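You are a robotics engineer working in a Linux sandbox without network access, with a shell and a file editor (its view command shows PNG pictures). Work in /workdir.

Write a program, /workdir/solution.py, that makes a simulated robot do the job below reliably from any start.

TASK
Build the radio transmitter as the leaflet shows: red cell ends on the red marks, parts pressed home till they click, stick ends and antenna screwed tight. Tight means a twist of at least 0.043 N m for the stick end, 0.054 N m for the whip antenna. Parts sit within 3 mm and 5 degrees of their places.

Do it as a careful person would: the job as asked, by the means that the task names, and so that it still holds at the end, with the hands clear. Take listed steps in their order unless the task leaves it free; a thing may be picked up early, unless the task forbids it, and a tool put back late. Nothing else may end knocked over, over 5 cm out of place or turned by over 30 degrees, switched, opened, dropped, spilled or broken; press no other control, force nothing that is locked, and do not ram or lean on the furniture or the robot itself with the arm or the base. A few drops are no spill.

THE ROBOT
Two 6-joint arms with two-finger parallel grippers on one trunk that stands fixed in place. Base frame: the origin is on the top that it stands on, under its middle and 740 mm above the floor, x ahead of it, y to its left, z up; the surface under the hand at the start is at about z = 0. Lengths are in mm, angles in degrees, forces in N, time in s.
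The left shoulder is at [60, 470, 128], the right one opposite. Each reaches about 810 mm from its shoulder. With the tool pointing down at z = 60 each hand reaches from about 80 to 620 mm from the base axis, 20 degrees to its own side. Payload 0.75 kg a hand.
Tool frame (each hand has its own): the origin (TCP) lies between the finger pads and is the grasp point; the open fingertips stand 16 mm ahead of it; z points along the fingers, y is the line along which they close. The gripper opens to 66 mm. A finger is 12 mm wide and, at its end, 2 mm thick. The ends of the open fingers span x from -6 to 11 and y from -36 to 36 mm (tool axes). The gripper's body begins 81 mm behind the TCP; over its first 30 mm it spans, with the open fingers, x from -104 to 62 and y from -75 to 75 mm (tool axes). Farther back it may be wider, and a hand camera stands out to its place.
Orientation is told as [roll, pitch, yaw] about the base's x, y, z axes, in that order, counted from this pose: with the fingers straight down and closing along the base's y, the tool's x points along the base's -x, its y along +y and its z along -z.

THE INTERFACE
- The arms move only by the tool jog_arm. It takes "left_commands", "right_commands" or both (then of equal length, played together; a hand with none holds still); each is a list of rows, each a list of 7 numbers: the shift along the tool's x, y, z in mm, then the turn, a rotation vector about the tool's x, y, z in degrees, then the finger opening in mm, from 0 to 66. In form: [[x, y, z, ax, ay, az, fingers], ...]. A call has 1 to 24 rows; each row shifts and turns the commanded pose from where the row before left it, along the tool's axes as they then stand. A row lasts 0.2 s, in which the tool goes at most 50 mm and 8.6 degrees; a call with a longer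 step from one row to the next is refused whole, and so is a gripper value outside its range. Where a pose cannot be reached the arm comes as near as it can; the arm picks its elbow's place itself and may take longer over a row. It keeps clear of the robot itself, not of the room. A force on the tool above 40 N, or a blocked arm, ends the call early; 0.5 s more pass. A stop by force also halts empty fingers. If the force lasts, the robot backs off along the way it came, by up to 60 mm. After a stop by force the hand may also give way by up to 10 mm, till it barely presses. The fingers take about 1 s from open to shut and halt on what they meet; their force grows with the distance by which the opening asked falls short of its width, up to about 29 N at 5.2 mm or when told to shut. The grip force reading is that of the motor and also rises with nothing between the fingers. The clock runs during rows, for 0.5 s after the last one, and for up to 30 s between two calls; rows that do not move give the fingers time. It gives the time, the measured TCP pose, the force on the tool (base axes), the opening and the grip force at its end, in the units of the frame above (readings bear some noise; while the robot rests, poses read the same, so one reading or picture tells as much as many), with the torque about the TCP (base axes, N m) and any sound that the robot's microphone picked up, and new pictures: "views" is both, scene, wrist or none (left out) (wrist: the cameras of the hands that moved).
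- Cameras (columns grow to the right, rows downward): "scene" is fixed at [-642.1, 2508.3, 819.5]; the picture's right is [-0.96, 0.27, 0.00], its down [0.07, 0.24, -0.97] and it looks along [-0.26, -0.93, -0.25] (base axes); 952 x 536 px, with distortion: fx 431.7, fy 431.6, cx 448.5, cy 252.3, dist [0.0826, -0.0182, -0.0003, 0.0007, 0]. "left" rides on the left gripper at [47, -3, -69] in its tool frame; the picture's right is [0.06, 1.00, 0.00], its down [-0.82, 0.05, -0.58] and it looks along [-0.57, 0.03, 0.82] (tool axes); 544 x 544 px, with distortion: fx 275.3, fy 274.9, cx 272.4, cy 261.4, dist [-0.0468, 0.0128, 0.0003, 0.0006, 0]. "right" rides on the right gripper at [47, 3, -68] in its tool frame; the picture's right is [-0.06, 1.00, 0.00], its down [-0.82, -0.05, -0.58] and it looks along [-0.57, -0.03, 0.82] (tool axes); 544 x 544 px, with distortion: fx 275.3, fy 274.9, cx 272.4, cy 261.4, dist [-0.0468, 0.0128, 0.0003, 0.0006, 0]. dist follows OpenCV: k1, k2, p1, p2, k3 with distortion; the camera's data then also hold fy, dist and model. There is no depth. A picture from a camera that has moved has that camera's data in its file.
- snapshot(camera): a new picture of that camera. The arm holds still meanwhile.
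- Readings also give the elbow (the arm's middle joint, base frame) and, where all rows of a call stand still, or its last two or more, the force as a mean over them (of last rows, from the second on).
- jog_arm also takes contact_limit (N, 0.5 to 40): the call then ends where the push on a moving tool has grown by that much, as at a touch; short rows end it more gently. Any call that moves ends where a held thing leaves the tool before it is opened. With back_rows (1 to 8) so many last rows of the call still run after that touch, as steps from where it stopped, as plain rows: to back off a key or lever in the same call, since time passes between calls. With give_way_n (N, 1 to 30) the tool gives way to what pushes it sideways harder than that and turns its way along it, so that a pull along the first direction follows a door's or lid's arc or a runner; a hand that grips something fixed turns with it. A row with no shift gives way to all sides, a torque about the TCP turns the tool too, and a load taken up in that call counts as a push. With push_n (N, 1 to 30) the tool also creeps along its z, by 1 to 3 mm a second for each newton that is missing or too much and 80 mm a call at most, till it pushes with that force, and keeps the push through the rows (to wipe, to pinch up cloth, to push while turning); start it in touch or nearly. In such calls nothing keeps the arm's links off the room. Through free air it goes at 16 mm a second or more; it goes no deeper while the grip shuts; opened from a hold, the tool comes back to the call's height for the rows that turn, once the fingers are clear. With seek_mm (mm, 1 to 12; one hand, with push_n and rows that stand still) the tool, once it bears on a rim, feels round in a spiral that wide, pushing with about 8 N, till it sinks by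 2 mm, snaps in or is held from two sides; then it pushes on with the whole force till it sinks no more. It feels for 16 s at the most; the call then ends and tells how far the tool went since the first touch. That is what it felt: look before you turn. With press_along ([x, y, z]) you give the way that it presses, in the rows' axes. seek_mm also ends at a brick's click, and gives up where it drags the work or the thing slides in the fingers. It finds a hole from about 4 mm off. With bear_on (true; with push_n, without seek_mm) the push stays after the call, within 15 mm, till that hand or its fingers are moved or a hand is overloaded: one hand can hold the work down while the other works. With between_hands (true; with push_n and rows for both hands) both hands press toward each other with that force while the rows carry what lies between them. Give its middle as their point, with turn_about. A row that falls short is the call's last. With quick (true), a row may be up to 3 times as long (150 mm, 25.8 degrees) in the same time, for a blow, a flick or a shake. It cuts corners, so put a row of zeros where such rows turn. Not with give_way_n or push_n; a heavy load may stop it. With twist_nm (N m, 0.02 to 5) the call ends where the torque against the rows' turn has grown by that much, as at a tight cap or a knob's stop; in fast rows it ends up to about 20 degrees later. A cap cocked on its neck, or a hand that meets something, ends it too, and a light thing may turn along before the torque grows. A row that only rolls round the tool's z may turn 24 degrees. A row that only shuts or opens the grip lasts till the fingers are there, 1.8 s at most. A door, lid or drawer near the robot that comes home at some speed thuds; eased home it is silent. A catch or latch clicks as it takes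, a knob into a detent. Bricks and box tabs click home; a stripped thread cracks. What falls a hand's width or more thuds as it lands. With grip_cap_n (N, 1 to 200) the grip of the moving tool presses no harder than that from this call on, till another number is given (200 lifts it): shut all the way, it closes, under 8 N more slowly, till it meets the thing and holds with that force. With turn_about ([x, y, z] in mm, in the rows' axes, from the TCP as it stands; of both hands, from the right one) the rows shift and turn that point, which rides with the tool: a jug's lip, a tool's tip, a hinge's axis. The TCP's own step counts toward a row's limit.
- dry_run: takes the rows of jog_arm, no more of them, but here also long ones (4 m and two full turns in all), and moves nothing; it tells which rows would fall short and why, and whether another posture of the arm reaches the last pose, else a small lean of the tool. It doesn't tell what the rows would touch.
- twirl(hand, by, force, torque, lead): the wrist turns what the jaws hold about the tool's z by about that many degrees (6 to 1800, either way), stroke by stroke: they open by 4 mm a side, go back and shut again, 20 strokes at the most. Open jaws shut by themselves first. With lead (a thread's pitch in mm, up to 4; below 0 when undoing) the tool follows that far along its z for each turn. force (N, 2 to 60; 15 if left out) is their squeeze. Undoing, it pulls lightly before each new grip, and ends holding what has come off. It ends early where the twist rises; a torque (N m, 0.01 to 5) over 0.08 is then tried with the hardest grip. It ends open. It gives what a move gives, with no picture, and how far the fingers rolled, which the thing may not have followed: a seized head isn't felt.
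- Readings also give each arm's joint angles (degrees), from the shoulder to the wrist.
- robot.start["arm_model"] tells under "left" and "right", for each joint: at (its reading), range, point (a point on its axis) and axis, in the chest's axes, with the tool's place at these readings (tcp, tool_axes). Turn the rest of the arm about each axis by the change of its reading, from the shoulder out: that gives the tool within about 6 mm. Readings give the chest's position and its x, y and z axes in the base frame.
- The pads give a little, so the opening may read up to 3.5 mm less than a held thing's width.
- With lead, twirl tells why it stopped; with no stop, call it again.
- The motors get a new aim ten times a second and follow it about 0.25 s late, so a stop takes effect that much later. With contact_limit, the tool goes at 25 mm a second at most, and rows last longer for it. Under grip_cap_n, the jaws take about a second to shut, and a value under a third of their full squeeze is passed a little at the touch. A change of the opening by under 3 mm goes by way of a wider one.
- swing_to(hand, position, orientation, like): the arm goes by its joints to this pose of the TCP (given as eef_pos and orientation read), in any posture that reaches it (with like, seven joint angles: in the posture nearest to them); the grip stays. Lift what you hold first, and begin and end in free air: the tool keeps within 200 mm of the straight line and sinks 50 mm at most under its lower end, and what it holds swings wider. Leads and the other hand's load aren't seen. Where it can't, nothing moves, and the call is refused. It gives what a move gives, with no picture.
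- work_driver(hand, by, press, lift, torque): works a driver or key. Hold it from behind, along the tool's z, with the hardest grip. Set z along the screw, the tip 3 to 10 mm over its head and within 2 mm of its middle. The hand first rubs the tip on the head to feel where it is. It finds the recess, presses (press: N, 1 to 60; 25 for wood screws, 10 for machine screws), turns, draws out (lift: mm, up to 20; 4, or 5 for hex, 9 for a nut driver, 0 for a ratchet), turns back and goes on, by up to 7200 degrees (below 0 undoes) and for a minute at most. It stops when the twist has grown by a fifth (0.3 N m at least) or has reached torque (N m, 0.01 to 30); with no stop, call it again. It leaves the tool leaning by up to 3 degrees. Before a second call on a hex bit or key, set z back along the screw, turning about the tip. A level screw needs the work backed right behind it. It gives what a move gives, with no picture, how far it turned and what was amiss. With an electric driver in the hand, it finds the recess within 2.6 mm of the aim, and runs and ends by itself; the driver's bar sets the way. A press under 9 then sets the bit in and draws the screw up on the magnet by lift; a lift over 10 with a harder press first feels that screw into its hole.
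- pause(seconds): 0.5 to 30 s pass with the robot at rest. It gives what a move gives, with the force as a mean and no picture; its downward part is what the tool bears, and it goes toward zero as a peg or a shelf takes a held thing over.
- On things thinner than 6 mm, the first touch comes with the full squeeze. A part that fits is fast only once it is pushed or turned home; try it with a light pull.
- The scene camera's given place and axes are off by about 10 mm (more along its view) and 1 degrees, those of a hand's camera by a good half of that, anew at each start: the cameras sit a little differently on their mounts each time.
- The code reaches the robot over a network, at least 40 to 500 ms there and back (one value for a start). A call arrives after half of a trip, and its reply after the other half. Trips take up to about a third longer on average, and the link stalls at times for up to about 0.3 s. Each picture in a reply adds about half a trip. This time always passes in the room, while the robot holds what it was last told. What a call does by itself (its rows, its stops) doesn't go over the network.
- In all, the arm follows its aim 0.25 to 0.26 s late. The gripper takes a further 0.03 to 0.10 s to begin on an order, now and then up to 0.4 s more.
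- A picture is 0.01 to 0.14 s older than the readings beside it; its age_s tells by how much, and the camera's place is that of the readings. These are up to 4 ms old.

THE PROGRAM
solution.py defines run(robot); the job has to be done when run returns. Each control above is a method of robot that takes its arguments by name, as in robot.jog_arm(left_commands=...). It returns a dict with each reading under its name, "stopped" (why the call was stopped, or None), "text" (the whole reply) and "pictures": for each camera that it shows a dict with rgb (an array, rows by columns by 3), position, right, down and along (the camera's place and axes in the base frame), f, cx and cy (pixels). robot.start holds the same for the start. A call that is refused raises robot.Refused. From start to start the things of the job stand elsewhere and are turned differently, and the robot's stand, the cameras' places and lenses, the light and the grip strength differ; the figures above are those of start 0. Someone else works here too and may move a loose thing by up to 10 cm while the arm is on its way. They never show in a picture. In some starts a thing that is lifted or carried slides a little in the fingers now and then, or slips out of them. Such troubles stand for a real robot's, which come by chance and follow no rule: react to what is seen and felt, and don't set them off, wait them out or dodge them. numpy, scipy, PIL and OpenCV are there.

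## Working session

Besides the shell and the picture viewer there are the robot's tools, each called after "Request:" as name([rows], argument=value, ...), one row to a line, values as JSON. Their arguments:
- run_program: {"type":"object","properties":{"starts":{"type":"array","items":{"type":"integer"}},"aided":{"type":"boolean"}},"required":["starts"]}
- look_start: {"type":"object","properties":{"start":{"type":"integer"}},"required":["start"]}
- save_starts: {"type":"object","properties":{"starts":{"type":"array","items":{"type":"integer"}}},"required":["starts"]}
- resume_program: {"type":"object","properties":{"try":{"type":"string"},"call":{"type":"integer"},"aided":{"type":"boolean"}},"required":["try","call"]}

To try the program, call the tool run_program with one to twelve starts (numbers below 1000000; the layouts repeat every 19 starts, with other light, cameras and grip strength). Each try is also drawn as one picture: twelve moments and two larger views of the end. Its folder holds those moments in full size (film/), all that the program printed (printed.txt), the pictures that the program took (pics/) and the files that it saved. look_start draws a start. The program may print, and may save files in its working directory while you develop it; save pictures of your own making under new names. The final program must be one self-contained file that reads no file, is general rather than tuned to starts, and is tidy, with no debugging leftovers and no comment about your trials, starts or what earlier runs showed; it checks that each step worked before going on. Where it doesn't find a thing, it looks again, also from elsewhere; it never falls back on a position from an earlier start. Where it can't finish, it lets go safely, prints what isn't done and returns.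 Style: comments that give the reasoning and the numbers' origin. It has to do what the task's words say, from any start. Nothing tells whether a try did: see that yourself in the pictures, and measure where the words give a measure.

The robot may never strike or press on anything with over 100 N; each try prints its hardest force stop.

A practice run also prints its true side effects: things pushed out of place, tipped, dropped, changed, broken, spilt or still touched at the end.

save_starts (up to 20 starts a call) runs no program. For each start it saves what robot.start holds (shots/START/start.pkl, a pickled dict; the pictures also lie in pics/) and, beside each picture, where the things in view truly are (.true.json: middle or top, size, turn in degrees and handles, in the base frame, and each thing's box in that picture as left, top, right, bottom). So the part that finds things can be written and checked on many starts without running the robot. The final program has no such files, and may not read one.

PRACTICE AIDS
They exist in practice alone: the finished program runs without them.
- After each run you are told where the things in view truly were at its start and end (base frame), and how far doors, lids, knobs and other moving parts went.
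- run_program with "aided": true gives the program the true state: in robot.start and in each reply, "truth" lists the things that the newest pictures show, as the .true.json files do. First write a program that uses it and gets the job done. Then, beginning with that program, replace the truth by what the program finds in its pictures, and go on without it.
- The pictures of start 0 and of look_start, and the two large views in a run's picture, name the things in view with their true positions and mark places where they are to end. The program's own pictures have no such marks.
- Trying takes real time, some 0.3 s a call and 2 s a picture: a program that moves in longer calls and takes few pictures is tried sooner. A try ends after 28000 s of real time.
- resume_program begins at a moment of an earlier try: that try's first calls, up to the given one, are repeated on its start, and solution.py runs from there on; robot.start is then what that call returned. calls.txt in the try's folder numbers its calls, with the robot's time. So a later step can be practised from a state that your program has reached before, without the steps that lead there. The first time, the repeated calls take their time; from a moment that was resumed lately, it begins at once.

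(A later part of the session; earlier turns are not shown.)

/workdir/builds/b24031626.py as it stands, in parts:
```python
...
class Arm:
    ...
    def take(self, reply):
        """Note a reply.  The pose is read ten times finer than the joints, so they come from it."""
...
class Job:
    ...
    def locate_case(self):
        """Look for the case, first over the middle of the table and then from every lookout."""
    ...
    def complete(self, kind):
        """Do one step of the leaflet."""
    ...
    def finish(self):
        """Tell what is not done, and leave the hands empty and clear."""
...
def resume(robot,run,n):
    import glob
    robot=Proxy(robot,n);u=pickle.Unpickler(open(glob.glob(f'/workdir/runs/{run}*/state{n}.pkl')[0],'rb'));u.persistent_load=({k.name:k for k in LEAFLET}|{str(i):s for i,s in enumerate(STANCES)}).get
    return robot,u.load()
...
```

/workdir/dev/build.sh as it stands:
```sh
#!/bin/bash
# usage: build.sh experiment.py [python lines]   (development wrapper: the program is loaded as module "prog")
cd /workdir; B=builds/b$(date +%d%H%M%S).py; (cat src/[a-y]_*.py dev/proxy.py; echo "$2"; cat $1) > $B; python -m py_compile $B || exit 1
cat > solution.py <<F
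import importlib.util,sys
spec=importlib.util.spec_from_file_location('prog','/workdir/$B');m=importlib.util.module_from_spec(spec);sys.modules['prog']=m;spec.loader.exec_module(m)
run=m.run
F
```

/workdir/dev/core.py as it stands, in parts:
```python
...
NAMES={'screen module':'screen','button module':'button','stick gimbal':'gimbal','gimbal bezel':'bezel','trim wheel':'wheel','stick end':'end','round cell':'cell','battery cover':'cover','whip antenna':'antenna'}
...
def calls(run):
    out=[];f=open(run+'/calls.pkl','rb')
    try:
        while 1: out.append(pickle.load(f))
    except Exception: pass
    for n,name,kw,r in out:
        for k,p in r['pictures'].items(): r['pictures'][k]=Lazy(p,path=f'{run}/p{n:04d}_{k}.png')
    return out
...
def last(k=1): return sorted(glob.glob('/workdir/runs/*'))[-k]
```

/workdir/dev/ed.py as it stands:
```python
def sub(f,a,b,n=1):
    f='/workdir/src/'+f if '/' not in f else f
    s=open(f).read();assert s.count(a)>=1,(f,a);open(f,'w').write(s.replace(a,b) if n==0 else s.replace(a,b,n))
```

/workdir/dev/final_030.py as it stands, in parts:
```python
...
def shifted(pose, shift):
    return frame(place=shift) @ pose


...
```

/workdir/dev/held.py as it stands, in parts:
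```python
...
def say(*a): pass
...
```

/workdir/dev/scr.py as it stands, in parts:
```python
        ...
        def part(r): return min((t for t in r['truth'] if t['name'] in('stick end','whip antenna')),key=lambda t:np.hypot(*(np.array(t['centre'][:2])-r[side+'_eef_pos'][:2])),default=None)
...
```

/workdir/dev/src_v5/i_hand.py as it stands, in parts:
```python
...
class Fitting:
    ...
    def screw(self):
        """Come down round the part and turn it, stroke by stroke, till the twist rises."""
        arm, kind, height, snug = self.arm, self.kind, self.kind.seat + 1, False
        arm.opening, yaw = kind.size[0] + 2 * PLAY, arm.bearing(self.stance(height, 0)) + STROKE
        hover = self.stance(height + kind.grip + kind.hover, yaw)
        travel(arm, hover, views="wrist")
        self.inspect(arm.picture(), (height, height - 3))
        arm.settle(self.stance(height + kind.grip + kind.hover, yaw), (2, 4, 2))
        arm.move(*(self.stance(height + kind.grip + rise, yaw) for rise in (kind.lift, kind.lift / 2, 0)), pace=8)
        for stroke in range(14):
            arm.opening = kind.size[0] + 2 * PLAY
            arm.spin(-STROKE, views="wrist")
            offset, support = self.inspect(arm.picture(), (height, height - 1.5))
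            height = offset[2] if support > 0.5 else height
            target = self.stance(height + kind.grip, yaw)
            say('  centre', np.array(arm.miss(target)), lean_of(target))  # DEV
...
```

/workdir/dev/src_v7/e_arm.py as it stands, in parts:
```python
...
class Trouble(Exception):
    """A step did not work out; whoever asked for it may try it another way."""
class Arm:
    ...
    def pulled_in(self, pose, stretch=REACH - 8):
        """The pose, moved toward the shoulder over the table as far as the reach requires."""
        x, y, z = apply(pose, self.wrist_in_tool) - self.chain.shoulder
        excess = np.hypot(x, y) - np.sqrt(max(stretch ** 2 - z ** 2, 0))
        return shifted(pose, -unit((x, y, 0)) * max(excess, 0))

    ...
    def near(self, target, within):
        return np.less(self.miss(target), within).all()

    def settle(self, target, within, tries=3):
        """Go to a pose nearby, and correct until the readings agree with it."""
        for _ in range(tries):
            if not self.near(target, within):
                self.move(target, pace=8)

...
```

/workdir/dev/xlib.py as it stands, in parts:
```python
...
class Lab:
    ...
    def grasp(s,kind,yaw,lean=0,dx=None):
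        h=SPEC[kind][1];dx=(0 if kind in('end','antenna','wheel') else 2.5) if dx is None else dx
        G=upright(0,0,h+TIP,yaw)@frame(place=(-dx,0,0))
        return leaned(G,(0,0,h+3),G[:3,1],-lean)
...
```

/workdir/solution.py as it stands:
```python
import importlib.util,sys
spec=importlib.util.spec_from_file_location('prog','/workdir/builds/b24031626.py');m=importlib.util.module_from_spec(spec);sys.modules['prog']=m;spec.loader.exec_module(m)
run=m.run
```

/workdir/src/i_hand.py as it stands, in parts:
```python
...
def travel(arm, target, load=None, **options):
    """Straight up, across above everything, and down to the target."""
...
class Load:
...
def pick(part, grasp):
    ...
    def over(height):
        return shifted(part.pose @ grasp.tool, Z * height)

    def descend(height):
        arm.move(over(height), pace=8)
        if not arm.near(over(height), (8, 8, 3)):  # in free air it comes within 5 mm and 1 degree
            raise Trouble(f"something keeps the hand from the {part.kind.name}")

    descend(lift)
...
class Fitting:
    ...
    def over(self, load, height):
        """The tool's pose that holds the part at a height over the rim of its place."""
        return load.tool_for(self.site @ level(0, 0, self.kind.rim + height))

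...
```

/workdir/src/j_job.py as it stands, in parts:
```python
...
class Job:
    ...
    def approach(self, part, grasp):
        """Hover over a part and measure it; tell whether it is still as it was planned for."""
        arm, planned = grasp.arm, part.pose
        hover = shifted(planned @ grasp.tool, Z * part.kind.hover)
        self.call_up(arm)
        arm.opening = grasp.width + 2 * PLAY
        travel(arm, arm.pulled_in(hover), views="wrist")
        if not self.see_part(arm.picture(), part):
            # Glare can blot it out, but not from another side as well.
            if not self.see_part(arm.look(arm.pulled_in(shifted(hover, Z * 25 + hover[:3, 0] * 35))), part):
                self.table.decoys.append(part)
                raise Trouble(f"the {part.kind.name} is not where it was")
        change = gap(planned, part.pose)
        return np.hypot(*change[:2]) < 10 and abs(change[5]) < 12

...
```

View /workdir/tmp/m.png

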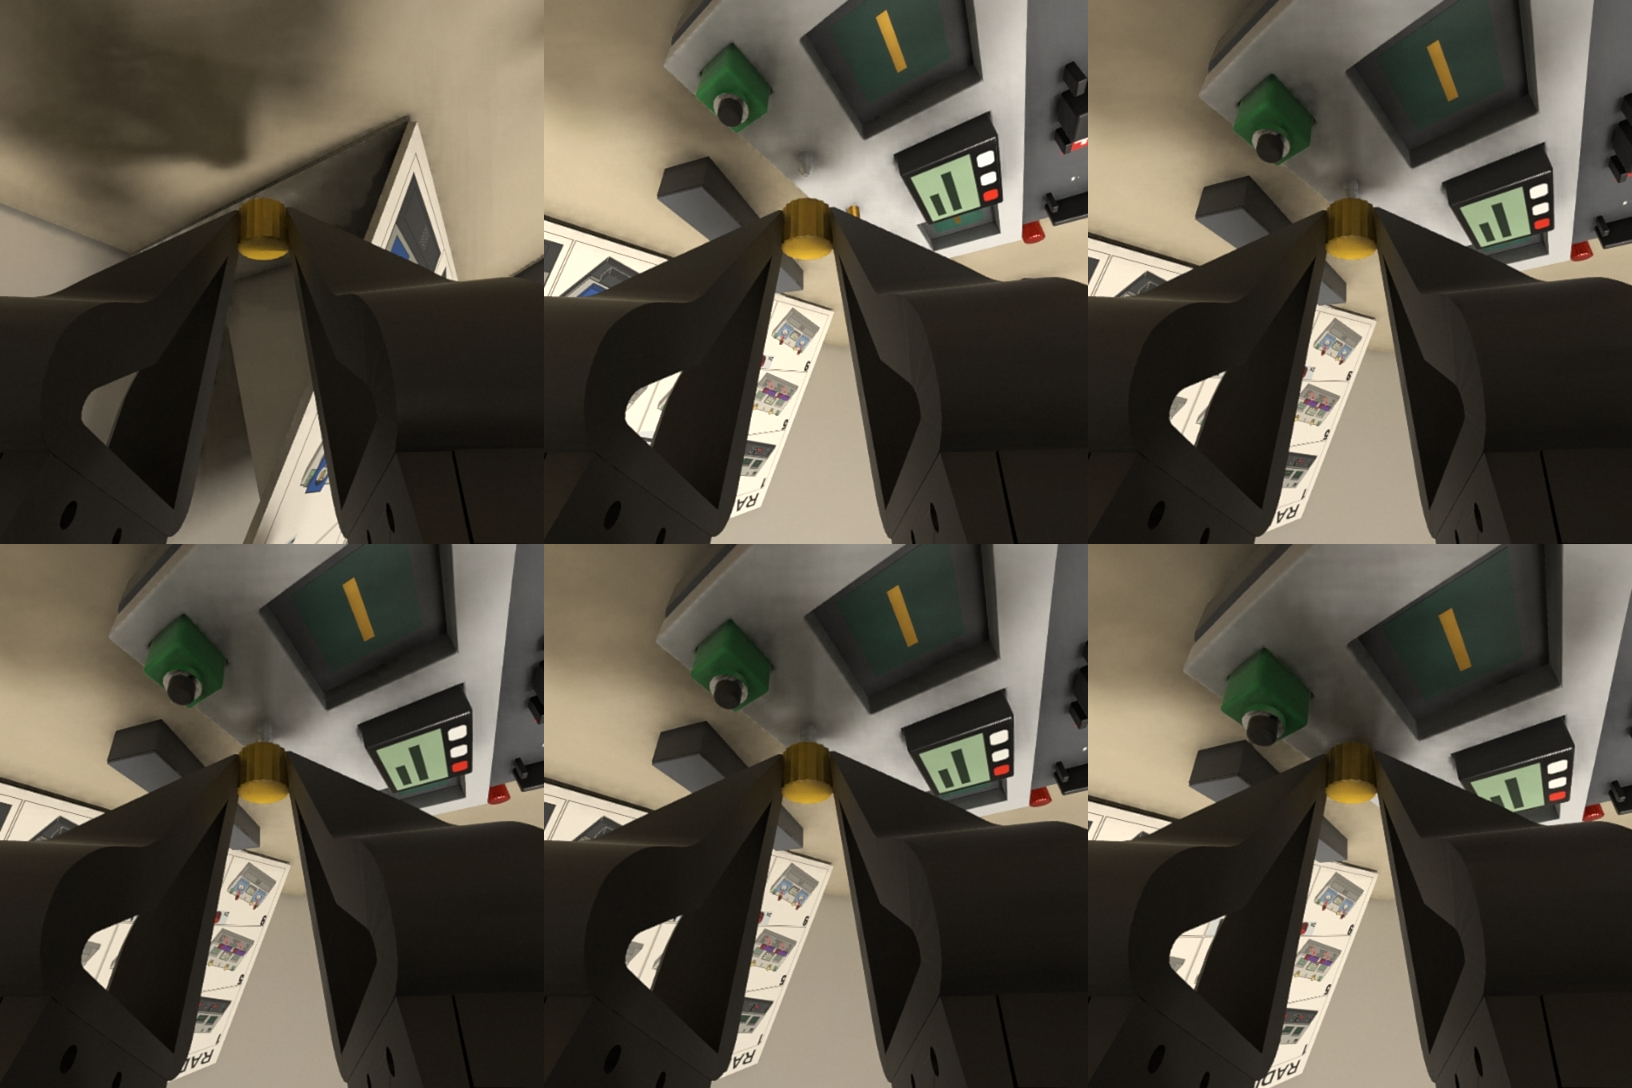

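```bash
cd /workdir; cat > dev/res3.py <<'P'
import traceback
def run(robot):
    start=robot.start
    robot,job=resume(robot,RUN,CALL)
    job.table.mishaps=[];old=job.table.clutter
    for a in job.arms: a.take(start);a.aim=None
    survey=job.survey
    def s():
        if not getattr(job,'done',0): survey();job.done=1
        job.table.clutter=old
    Job.survey=lambda self:s()
    try:
        job.locate_case();job.survey()
        for k in KINDS_: job.complete(LEAFLET[k])
        job.finish()
    except Exception: say(traceback.format_exc());raise
    say('END')
P
bash dev/build.sh dev/res3.py "RUN,CALL,KINDS_='032',119,[2]"; cd dev; cat > mv2.py <<'P'
from held import *
from multiprocessing import Pool
def one(d):
    out=[];last={};C=calls(d)
    first=None
    for n,name,kw,r in C:
        cur={}
        for t in r.get('truth') or []: cur.setdefault(t['name'],[]).append(np.array(t['centre']))
        for k,v in cur.items():
            if k not in NAMES: continue
            for c in v:
                if c[2]<25 or (k=='whip antenna' and c[2]<50):
                    seen=last.setdefault(k,[])
                    if all(np.hypot(*(c-o)[:2])>15 for o in seen):
                        if n>50 and seen:
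                            tcp=[np.array(r[s+'_eef_pos']) for s in ('left','right') if r[s+'_width']<60 and r[s+'_gripper_force']>5]
                            o=min(seen,key=lambda o:np.hypot(*(c-o)[:2]))
                            if np.hypot(*(c-o)[:2])<110 and all(np.hypot(*(c-t)[:2])>40 for t in tcp): out.append((min(np.hypot(c[0]-60,abs(c[1])-470),999),d[-12:],n,k,o,c))
                        seen.append(c)
    return out
R=sum(Pool(2).map(one,sorted(sum((glob.glob('/workdir/runs/%s_*'%r) for r in ('022','024','026','029')),[]))),[])
for r in sorted(R,key=lambda r:-r[0]): print('%.0f'%r[0],*r[1:])
P
python mv2.py
```

```text
547 029_start109 86 button module [ 449. -117.   14.] [446. -82.  14.]
538 /026_start59 210 battery cover [475.  55.  11.] [431.  80.  11.]
468 /024_start64 109 trim wheel [ 185. -110.    8.] [194. -22.   8.]
459 /024_start55 275 gimbal bezel [459. 175.   8.] [455. 236.   8.]
437 /022_start42 103 trim wheel [158. -36.   8.] [238. -71.   8.]
429 /026_start75 81 button module [ 403. -112.   14.] [ 370. -173.   14.]
424 029_start103 211 stick gimbal [144. -57.  23.] [199. -69.  23.]
408 029_start107 65 button module [202. -84.  14.] [148. -72.  14.]
391 029_start113 216 stick gimbal [406. 292.  23.] [374. 237.  23.]
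384 /022_start38 162 button module [173.  46.  18.] [222. 122.  14.]
347 029_start111 130 round cell [ 171. -161.    9.] [  84. -124.    9.]
313 /022_start43 175 round cell [102.  97.   9.] [ 87. 158.   9.]
```

Request:
resume_program(try="031_start210", call=119, aided=true)

```text
start 210: the program ran to its end; ended at 504 s after 62 calls; force stops 2, the hardest at 44 N; side effects: none; picture: runs/034_start210/film.png
truly, at the start (base frame, mm): transmitter case middle [314.0, 13.0, 20.0], turned -95.0 degrees; stick gimbal middle [389.0, 174.0, 23.0], turned -20.0 degrees; stick gimbal middle [303.0, 315.0, 23.0], turned 132.0 degrees; screen module middle [132.0, 146.0, 11.0], turned -17.0 degrees; gimbal bezel middle [144.0, -10.0, 8.0], turned 113.0 degrees; button module middle [414.0, -98.0, 14.0], turned -67.0 degrees; trim wheel middle [282.0, 188.0, 8.0], turned -152.0 degrees; round cell middle [198.0, -149.0, 9.0], turned 113.0 degrees; gimbal bezel middle [172.0, 303.0, 8.0], turned 30.0 degrees; stick end middle [289.0, 145.0, 8.0], turned -175.0 degrees; button module middle [456.0, -229.0, 14.0], turned 45.0 degrees; trim wheel middle [575.0, -258.0, 8.0], turned -1.0 degrees; round cell middle [340.0, -203.0, 9.0], turned 25.0 degrees; battery cover middle [463.0, 18.0, 11.0], turned 67.0 degrees; whip antenna middle [490.0, -190.0, 48.0], turned -90.0 degrees; flight controller middle [380.0, -280.0, 4.0], turned -102.0 degrees
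truly, at the end (base frame, mm): transmitter case middle [311.0, 9.0, 20.0], turned -95.0 degrees; stick gimbal middle [389.0, 174.0, 23.0], turned -20.0 degrees; stick gimbal middle [303.0, 315.0, 23.0], turned 132.0 degrees; screen module middle [317.0, 8.0, 31.0], turned -95.0 degrees; gimbal bezel middle [144.0, -10.0, 8.0], turned 113.0 degrees; stick end middle [129.0, -220.0, 8.0], turned -38.0 degrees; button module middle [372.0, 82.0, 34.0], turned -95.0 degrees; trim wheel middle [368.0, 46.0, 38.0], turned -157.0 degrees; round cell middle [198.0, -149.0, 9.0], turned 113.0 degrees; gimbal bezel middle [172.0, 303.0, 8.0], turned 30.0 degrees; stick end middle [289.0, 145.0, 8.0], turned -175.0 degrees; button module middle [357.0, -74.0, 33.0], turned 85.0 degrees; round cell middle [340.0, -203.0, 9.0], turned 25.0 degrees; battery cover middle [463.0, 18.0, 11.0], turned 67.0 degrees; whip antenna middle [490.0, -190.0, 48.0], turned -90.0 degrees; propeller tube middle [297.0, 475.0, 43.0], turned -90.0 degrees
Trouble: something keeps the hand from the wheel.
Trouble: the right arm fell short: stopped in row 8 (right hand): the force on the tool passed its limit at 44 N (the readings are from after the stop); the commanded pose is now the measured one.
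Trouble: the right arm fell short: stopped in row 3 (right hand): the force on the tool passed its limit at 44 N (the readings are from after the stop); the commanded pose is now the measured one.
Not done: cell not fitted, cell not fitted, cover not fitted, gimbal not fitted, gimbal not fitted, bezel not fitted, bezel not fitted, stick end not fitted, stick end not fitted, antenna not fitted.
```

```bash
cd /workdir; grep -E "PLAN|TROUBLE|down|ENTERED|snap|END" runs/034_start210/log.txt | cut -c1-170; cd dev; python - <<'P'
from held import *
for n,name,kw,r in calls('/workdir/runs/034_start210'):
    if 137<n<168: print(n,name,r['right_eef_pos'],r['right_orientation'],r['right_contact_force'],(r['stopped'] or '')[:20])
P
```

```text
[137 66s] PLAN wheel [ 616.03 -205.64] right 60 -20 4.01  [42. 59.] 90.00
[143 85s] TROUBLE something keeps the hand from the wheel [('place', 'goal = self.fetch(kind)'), ('fetch', 'self.load = load = pick(part, plan.grasp)'), ('pick', 'descend
[145 91s] PLAN wheel [ 614.83 -203.07] right 270 30 9.87  [42. 59.] -30.00
[149 102s] TROUBLE the right arm fell short: stopped in row 8 (right hand): the force on the tool passed its limit at 44 N (the readings are from after the stop); the com
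[152 110s] PLAN wheel [ 614.68 -203.28] right 0 -10 10.36  [42. 59.] 150.00
[155 118s] TROUBLE the right arm fell short: stopped in row 3 (right hand): the force on the tool passed its limit at 44 N (the readings are from after the stop); the com
[158 127s] PLAN wheel [ 615.37 -203.3 ] right 90 -30 15.00  [42. 59.] 60.00
[166 141s]    down [1.24 1.26 0.3 ]
[175 166s]    * jog_arm None ['heard: snap', 'stops so far: 2, the hardest at 44 N']
[175 166s]   ENTERED wheel 0 30.60
[181 177s] END
138 jog_arm [608.9, -215.2, 67.5] [5.2, -20.3, 55.3] [1.4, 0.6, 3.4] 
139 jog_arm [608.1, -212.5, 47.4] [5.0, -21.1, 55.7] [-3.1, -2.2, 9.1] 
140 jog_arm [608.5, -213.3, 47.6] [4.8, -20.7, 55.9] [-11.8, -5.3, 8.0] 
141 jog_arm [608.0, -213.2, 47.6] [4.9, -20.6, 55.9] [-6.8, -2.4, 14.5] 
142 jog_arm [607.9, -212.8, 47.6] [4.9, -20.6, 55.9] [-10.9, -2.1, 14.8] 
143 jog_arm [610.0, -210.3, 44.9] [4.2, -21.7, 56.2] [-7.2, -1.2, 20.1] 
144 jog_arm [257.8, -374.2, 197.0] [3.2, 4.0, 20.4] [3.6, 1.0, 1.3] 
145 jog_arm [256.7, -374.5, 196.5] [3.1, 4.1, 20.4] [2.3, 1.2, 0.5] 
146 jog_arm [256.0, -374.6, 196.5] [3.1, 4.2, 20.4] [3.3, 0.5, 0.3] 
147 jog_arm [609.9, -219.2, 89.3] [-5.2, 32.5, -97.5] [-14.6, -2.8, 17.6] 
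148 jog_arm [610.0, -219.2, 88.9] [-5.3, 32.4, -97.7] [-17.3, -3.0, 17.9] 
149 jog_arm [613.6, -214.3, 87.7] [-4.5, 33.0, -99.0] [-2.2, -1.1, -0.5] stopped in row 8 (ri
150 swing_to [614.1, -213.6, 86.3] [-4.7, 33.1, -99.6] [0.3, 0.5, 9.1] 
151 jog_arm [259.2, -373.5, 201.4] [3.6, 2.7, 21.2] [4.1, 1.4, 2.0] 
152 jog_arm [258.5, -374.1, 200.8] [3.5, 2.8, 21.3] [2.7, 0.9, 0.6] 
153 jog_arm [257.8, -374.1, 200.8] [3.5, 2.9, 21.3] [2.7, 1.4, 0.3] 
154 jog_arm [593.0, -212.4, 71.3] [2.0, -5.3, -3.1] [-27.0, -13.8, 11.6] 
155 jog_arm [592.8, -213.9, 71.6] [1.8, -4.9, -2.8] [-3.7, -2.0, 4.1] stopped in row 3 (ri
156 swing_to [593.9, -212.8, 70.9] [2.1, -5.2, -2.9] [-7.3, -0.5, 7.7] 
157 jog_arm [258.0, -372.3, 201.9] [3.3, 2.7, 20.8] [2.9, 1.0, 1.2] 
158 jog_arm [257.3, -372.8, 201.3] [3.4, 2.9, 20.8] [2.7, 0.9, 0.0] 
159 jog_arm [256.7, -373.0, 201.4] [3.4, 2.9, 20.8] [2.1, 1.8, 0.7] 
160 jog_arm [611.9, -218.7, 69.7] [4.9, -32.5, 85.3] [-3.9, -0.6, -0.1] 
161 jog_arm [610.0, -216.1, 43.6] [5.1, -32.7, 85.0] [2.3, -0.1, 2.0] 
162 jog_arm [609.7, -215.8, 30.6] [5.1, -32.7, 85.1] [2.6, -0.1, 1.3] 
163 jog_arm [609.0, -215.6, 25.6] [5.7, -32.7, 84.7] [-5.4, -1.3, 0.9] 
164 jog_arm [609.4, -215.7, 25.6] [5.7, -32.7, 84.8] [-9.2, -1.9, 1.1] 
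165 jog_arm [611.9, -215.4, 29.1] [5.0, -32.8, 85.1] [10.0, 3.5, -0.4] 
166 jog_arm [611.5, -216.2, 28.8] [5.1, -33.0, 85.0] [5.5, 1.2, -0.8] 
167 jog_arm [611.4, -216.3, 29.1] [5.0, -33.0, 85.0] [8.4, 0.7, -0.1] 
```

```bash
cd /workdir/dev && python - <<'P'
from ed import sub
sub('e_arm.py','''    def settle(self, target, within, tries=3):''','''    def check_way(self, target):
        """Low over the table a move ends within 6 mm and 1 degree of its target, unless it meets something."""
        if not self.near(target, (9, 9, 3)):
            raise Trouble(f"something is in the way of the {self.side} hand")

    def settle(self, target, within, tries=3):''')
sub('i_hand.py','''        if not arm.near(over(height), (8, 8, 3)):  # in free air it comes within 5 mm and 1 degree
            raise Trouble(f"something keeps the hand from the {part.kind.name}")
''','''        arm.check_way(over(height))
''')
sub('j_job.py','''        hover = shifted(planned @ grasp.tool, Z * part.kind.hover)
''','''        hover = arm.pulled_in(shifted(planned @ grasp.tool, Z * part.kind.hover))
''')
sub('j_job.py','''        travel(arm, arm.pulled_in(hover), views="wrist")
''','''        travel(arm, hover, views="wrist")
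        arm.check_way(hover)
''')
P
cd /workdir && bash dev/final.sh && cp solution.py dev/final_035.py && cp -r src dev/src_v8 && diff dev/final_030.py solution.py; python -m pyflakes solution.py 2>&1 | head
```

```text
  2050  13337 102193 solution.py
0
975a976,980
>     def check_way(self, target):
>         """Low over the table a move ends within 6 mm and 1 degree of its target, unless it meets something."""
>         if not self.near(target, (9, 9, 3)):
>             raise Trouble(f"something is in the way of the {self.side} hand")
> 
1131a1137
>     What covers 40 by 100 mm may be a leaflet's easel, which rises all the way back between upright sides.
1145c1151,1154
<         self.heights = 35 * ramp(depth, -7, 0) + 1.4 * np.maximum(depth, 0)
---
>         easels = ndimage.binary_dilation(ndimage.binary_opening(taken, np.ones((20, 50))), np.ones((1, 5)))
>         # They face the robot, so they rise along x; small gaps in them are paper of the table's hue.
>         back = PITCH * np.logical_or.accumulate(easels).cumsum(0) * (depth > -20)
>         self.heights = 35 * ramp(depth, -7, 0) + 1.4 * np.maximum(depth, back)
1159c1168
<         return (np.clip((self.heights[self.index(points)] - points[:, 2]).max(), 0, 48) / 12) ** 2
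---
>         return (np.clip((self.heights[self.index(points)] - points[:, 2]).max(), 0, 96) / 12) ** 2
1202a1212
>         self.mishaps = []  # poses of the tool with which a part could not be taken
1402c1412,1416
<         return strain(grasp, pose, self.kind.lift, self.around, self.table.clutter)
---
>         """The strain, and more for each grasp that has failed there at an angle like this one's."""
>         tool = pose @ grasp.tool
>         angles = [np.linalg.norm(gap(tool, other)[3:]) for other in self.table.mishaps if distance(tool, other) < 30]
>         warning = sum(2 * RELAY_COST * ramp(angle, 45, 0) for angle in angles)
>         return strain(grasp, pose, self.kind.lift, self.around, self.table.clutter) + warning
1600c1614,1618
<     arm.move(over(lift), pace=10)
---
>     def descend(height):
>         arm.move(over(height), pace=8)
>         arm.check_way(over(height))
> 
>     descend(lift)
1602,1603c1620,1621
<     arm.move(over(3), pace=8)  # a halt to learn the lags by, so that the tips do not meet the table
<     arm.move(over(0), pace=8)
---
>     descend(3)  # a halt to learn the lags by, so that the tips do not meet the table
>     descend(0)
1606c1624,1626
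<     return Load(grasp, part)
---
>     load = Load(grasp, part)
>     load.check()
>     return load
1911c1931
<         hover = shifted(planned @ grasp.tool, Z * part.kind.hover)
---
>         hover = arm.pulled_in(shifted(planned @ grasp.tool, Z * part.kind.hover))
1914c1934,1935
<         travel(arm, arm.pulled_in(hover), views="wrist")
---
>         travel(arm, hover, views="wrist")
>         arm.check_way(hover)
1932,1937c1953,1960
<             if not self.approach(part, plan.grasp):
<                 continue
<             arm, load = plan.grasp.arm, pick(part, plan.grasp)
<             load.check()
<             self.load = load
<             load.see(withdraw(arm, kind))
---
>             try:
>                 if not self.approach(part, plan.grasp):
>                     continue
>                 self.load = load = pick(part, plan.grasp)
>             except Trouble:
>                 table.mishaps.append(part.pose @ plan.grasp.tool)
>                 raise
>             load.see(withdraw(load.arm, kind))
python3.13: No module named pyflakes
```

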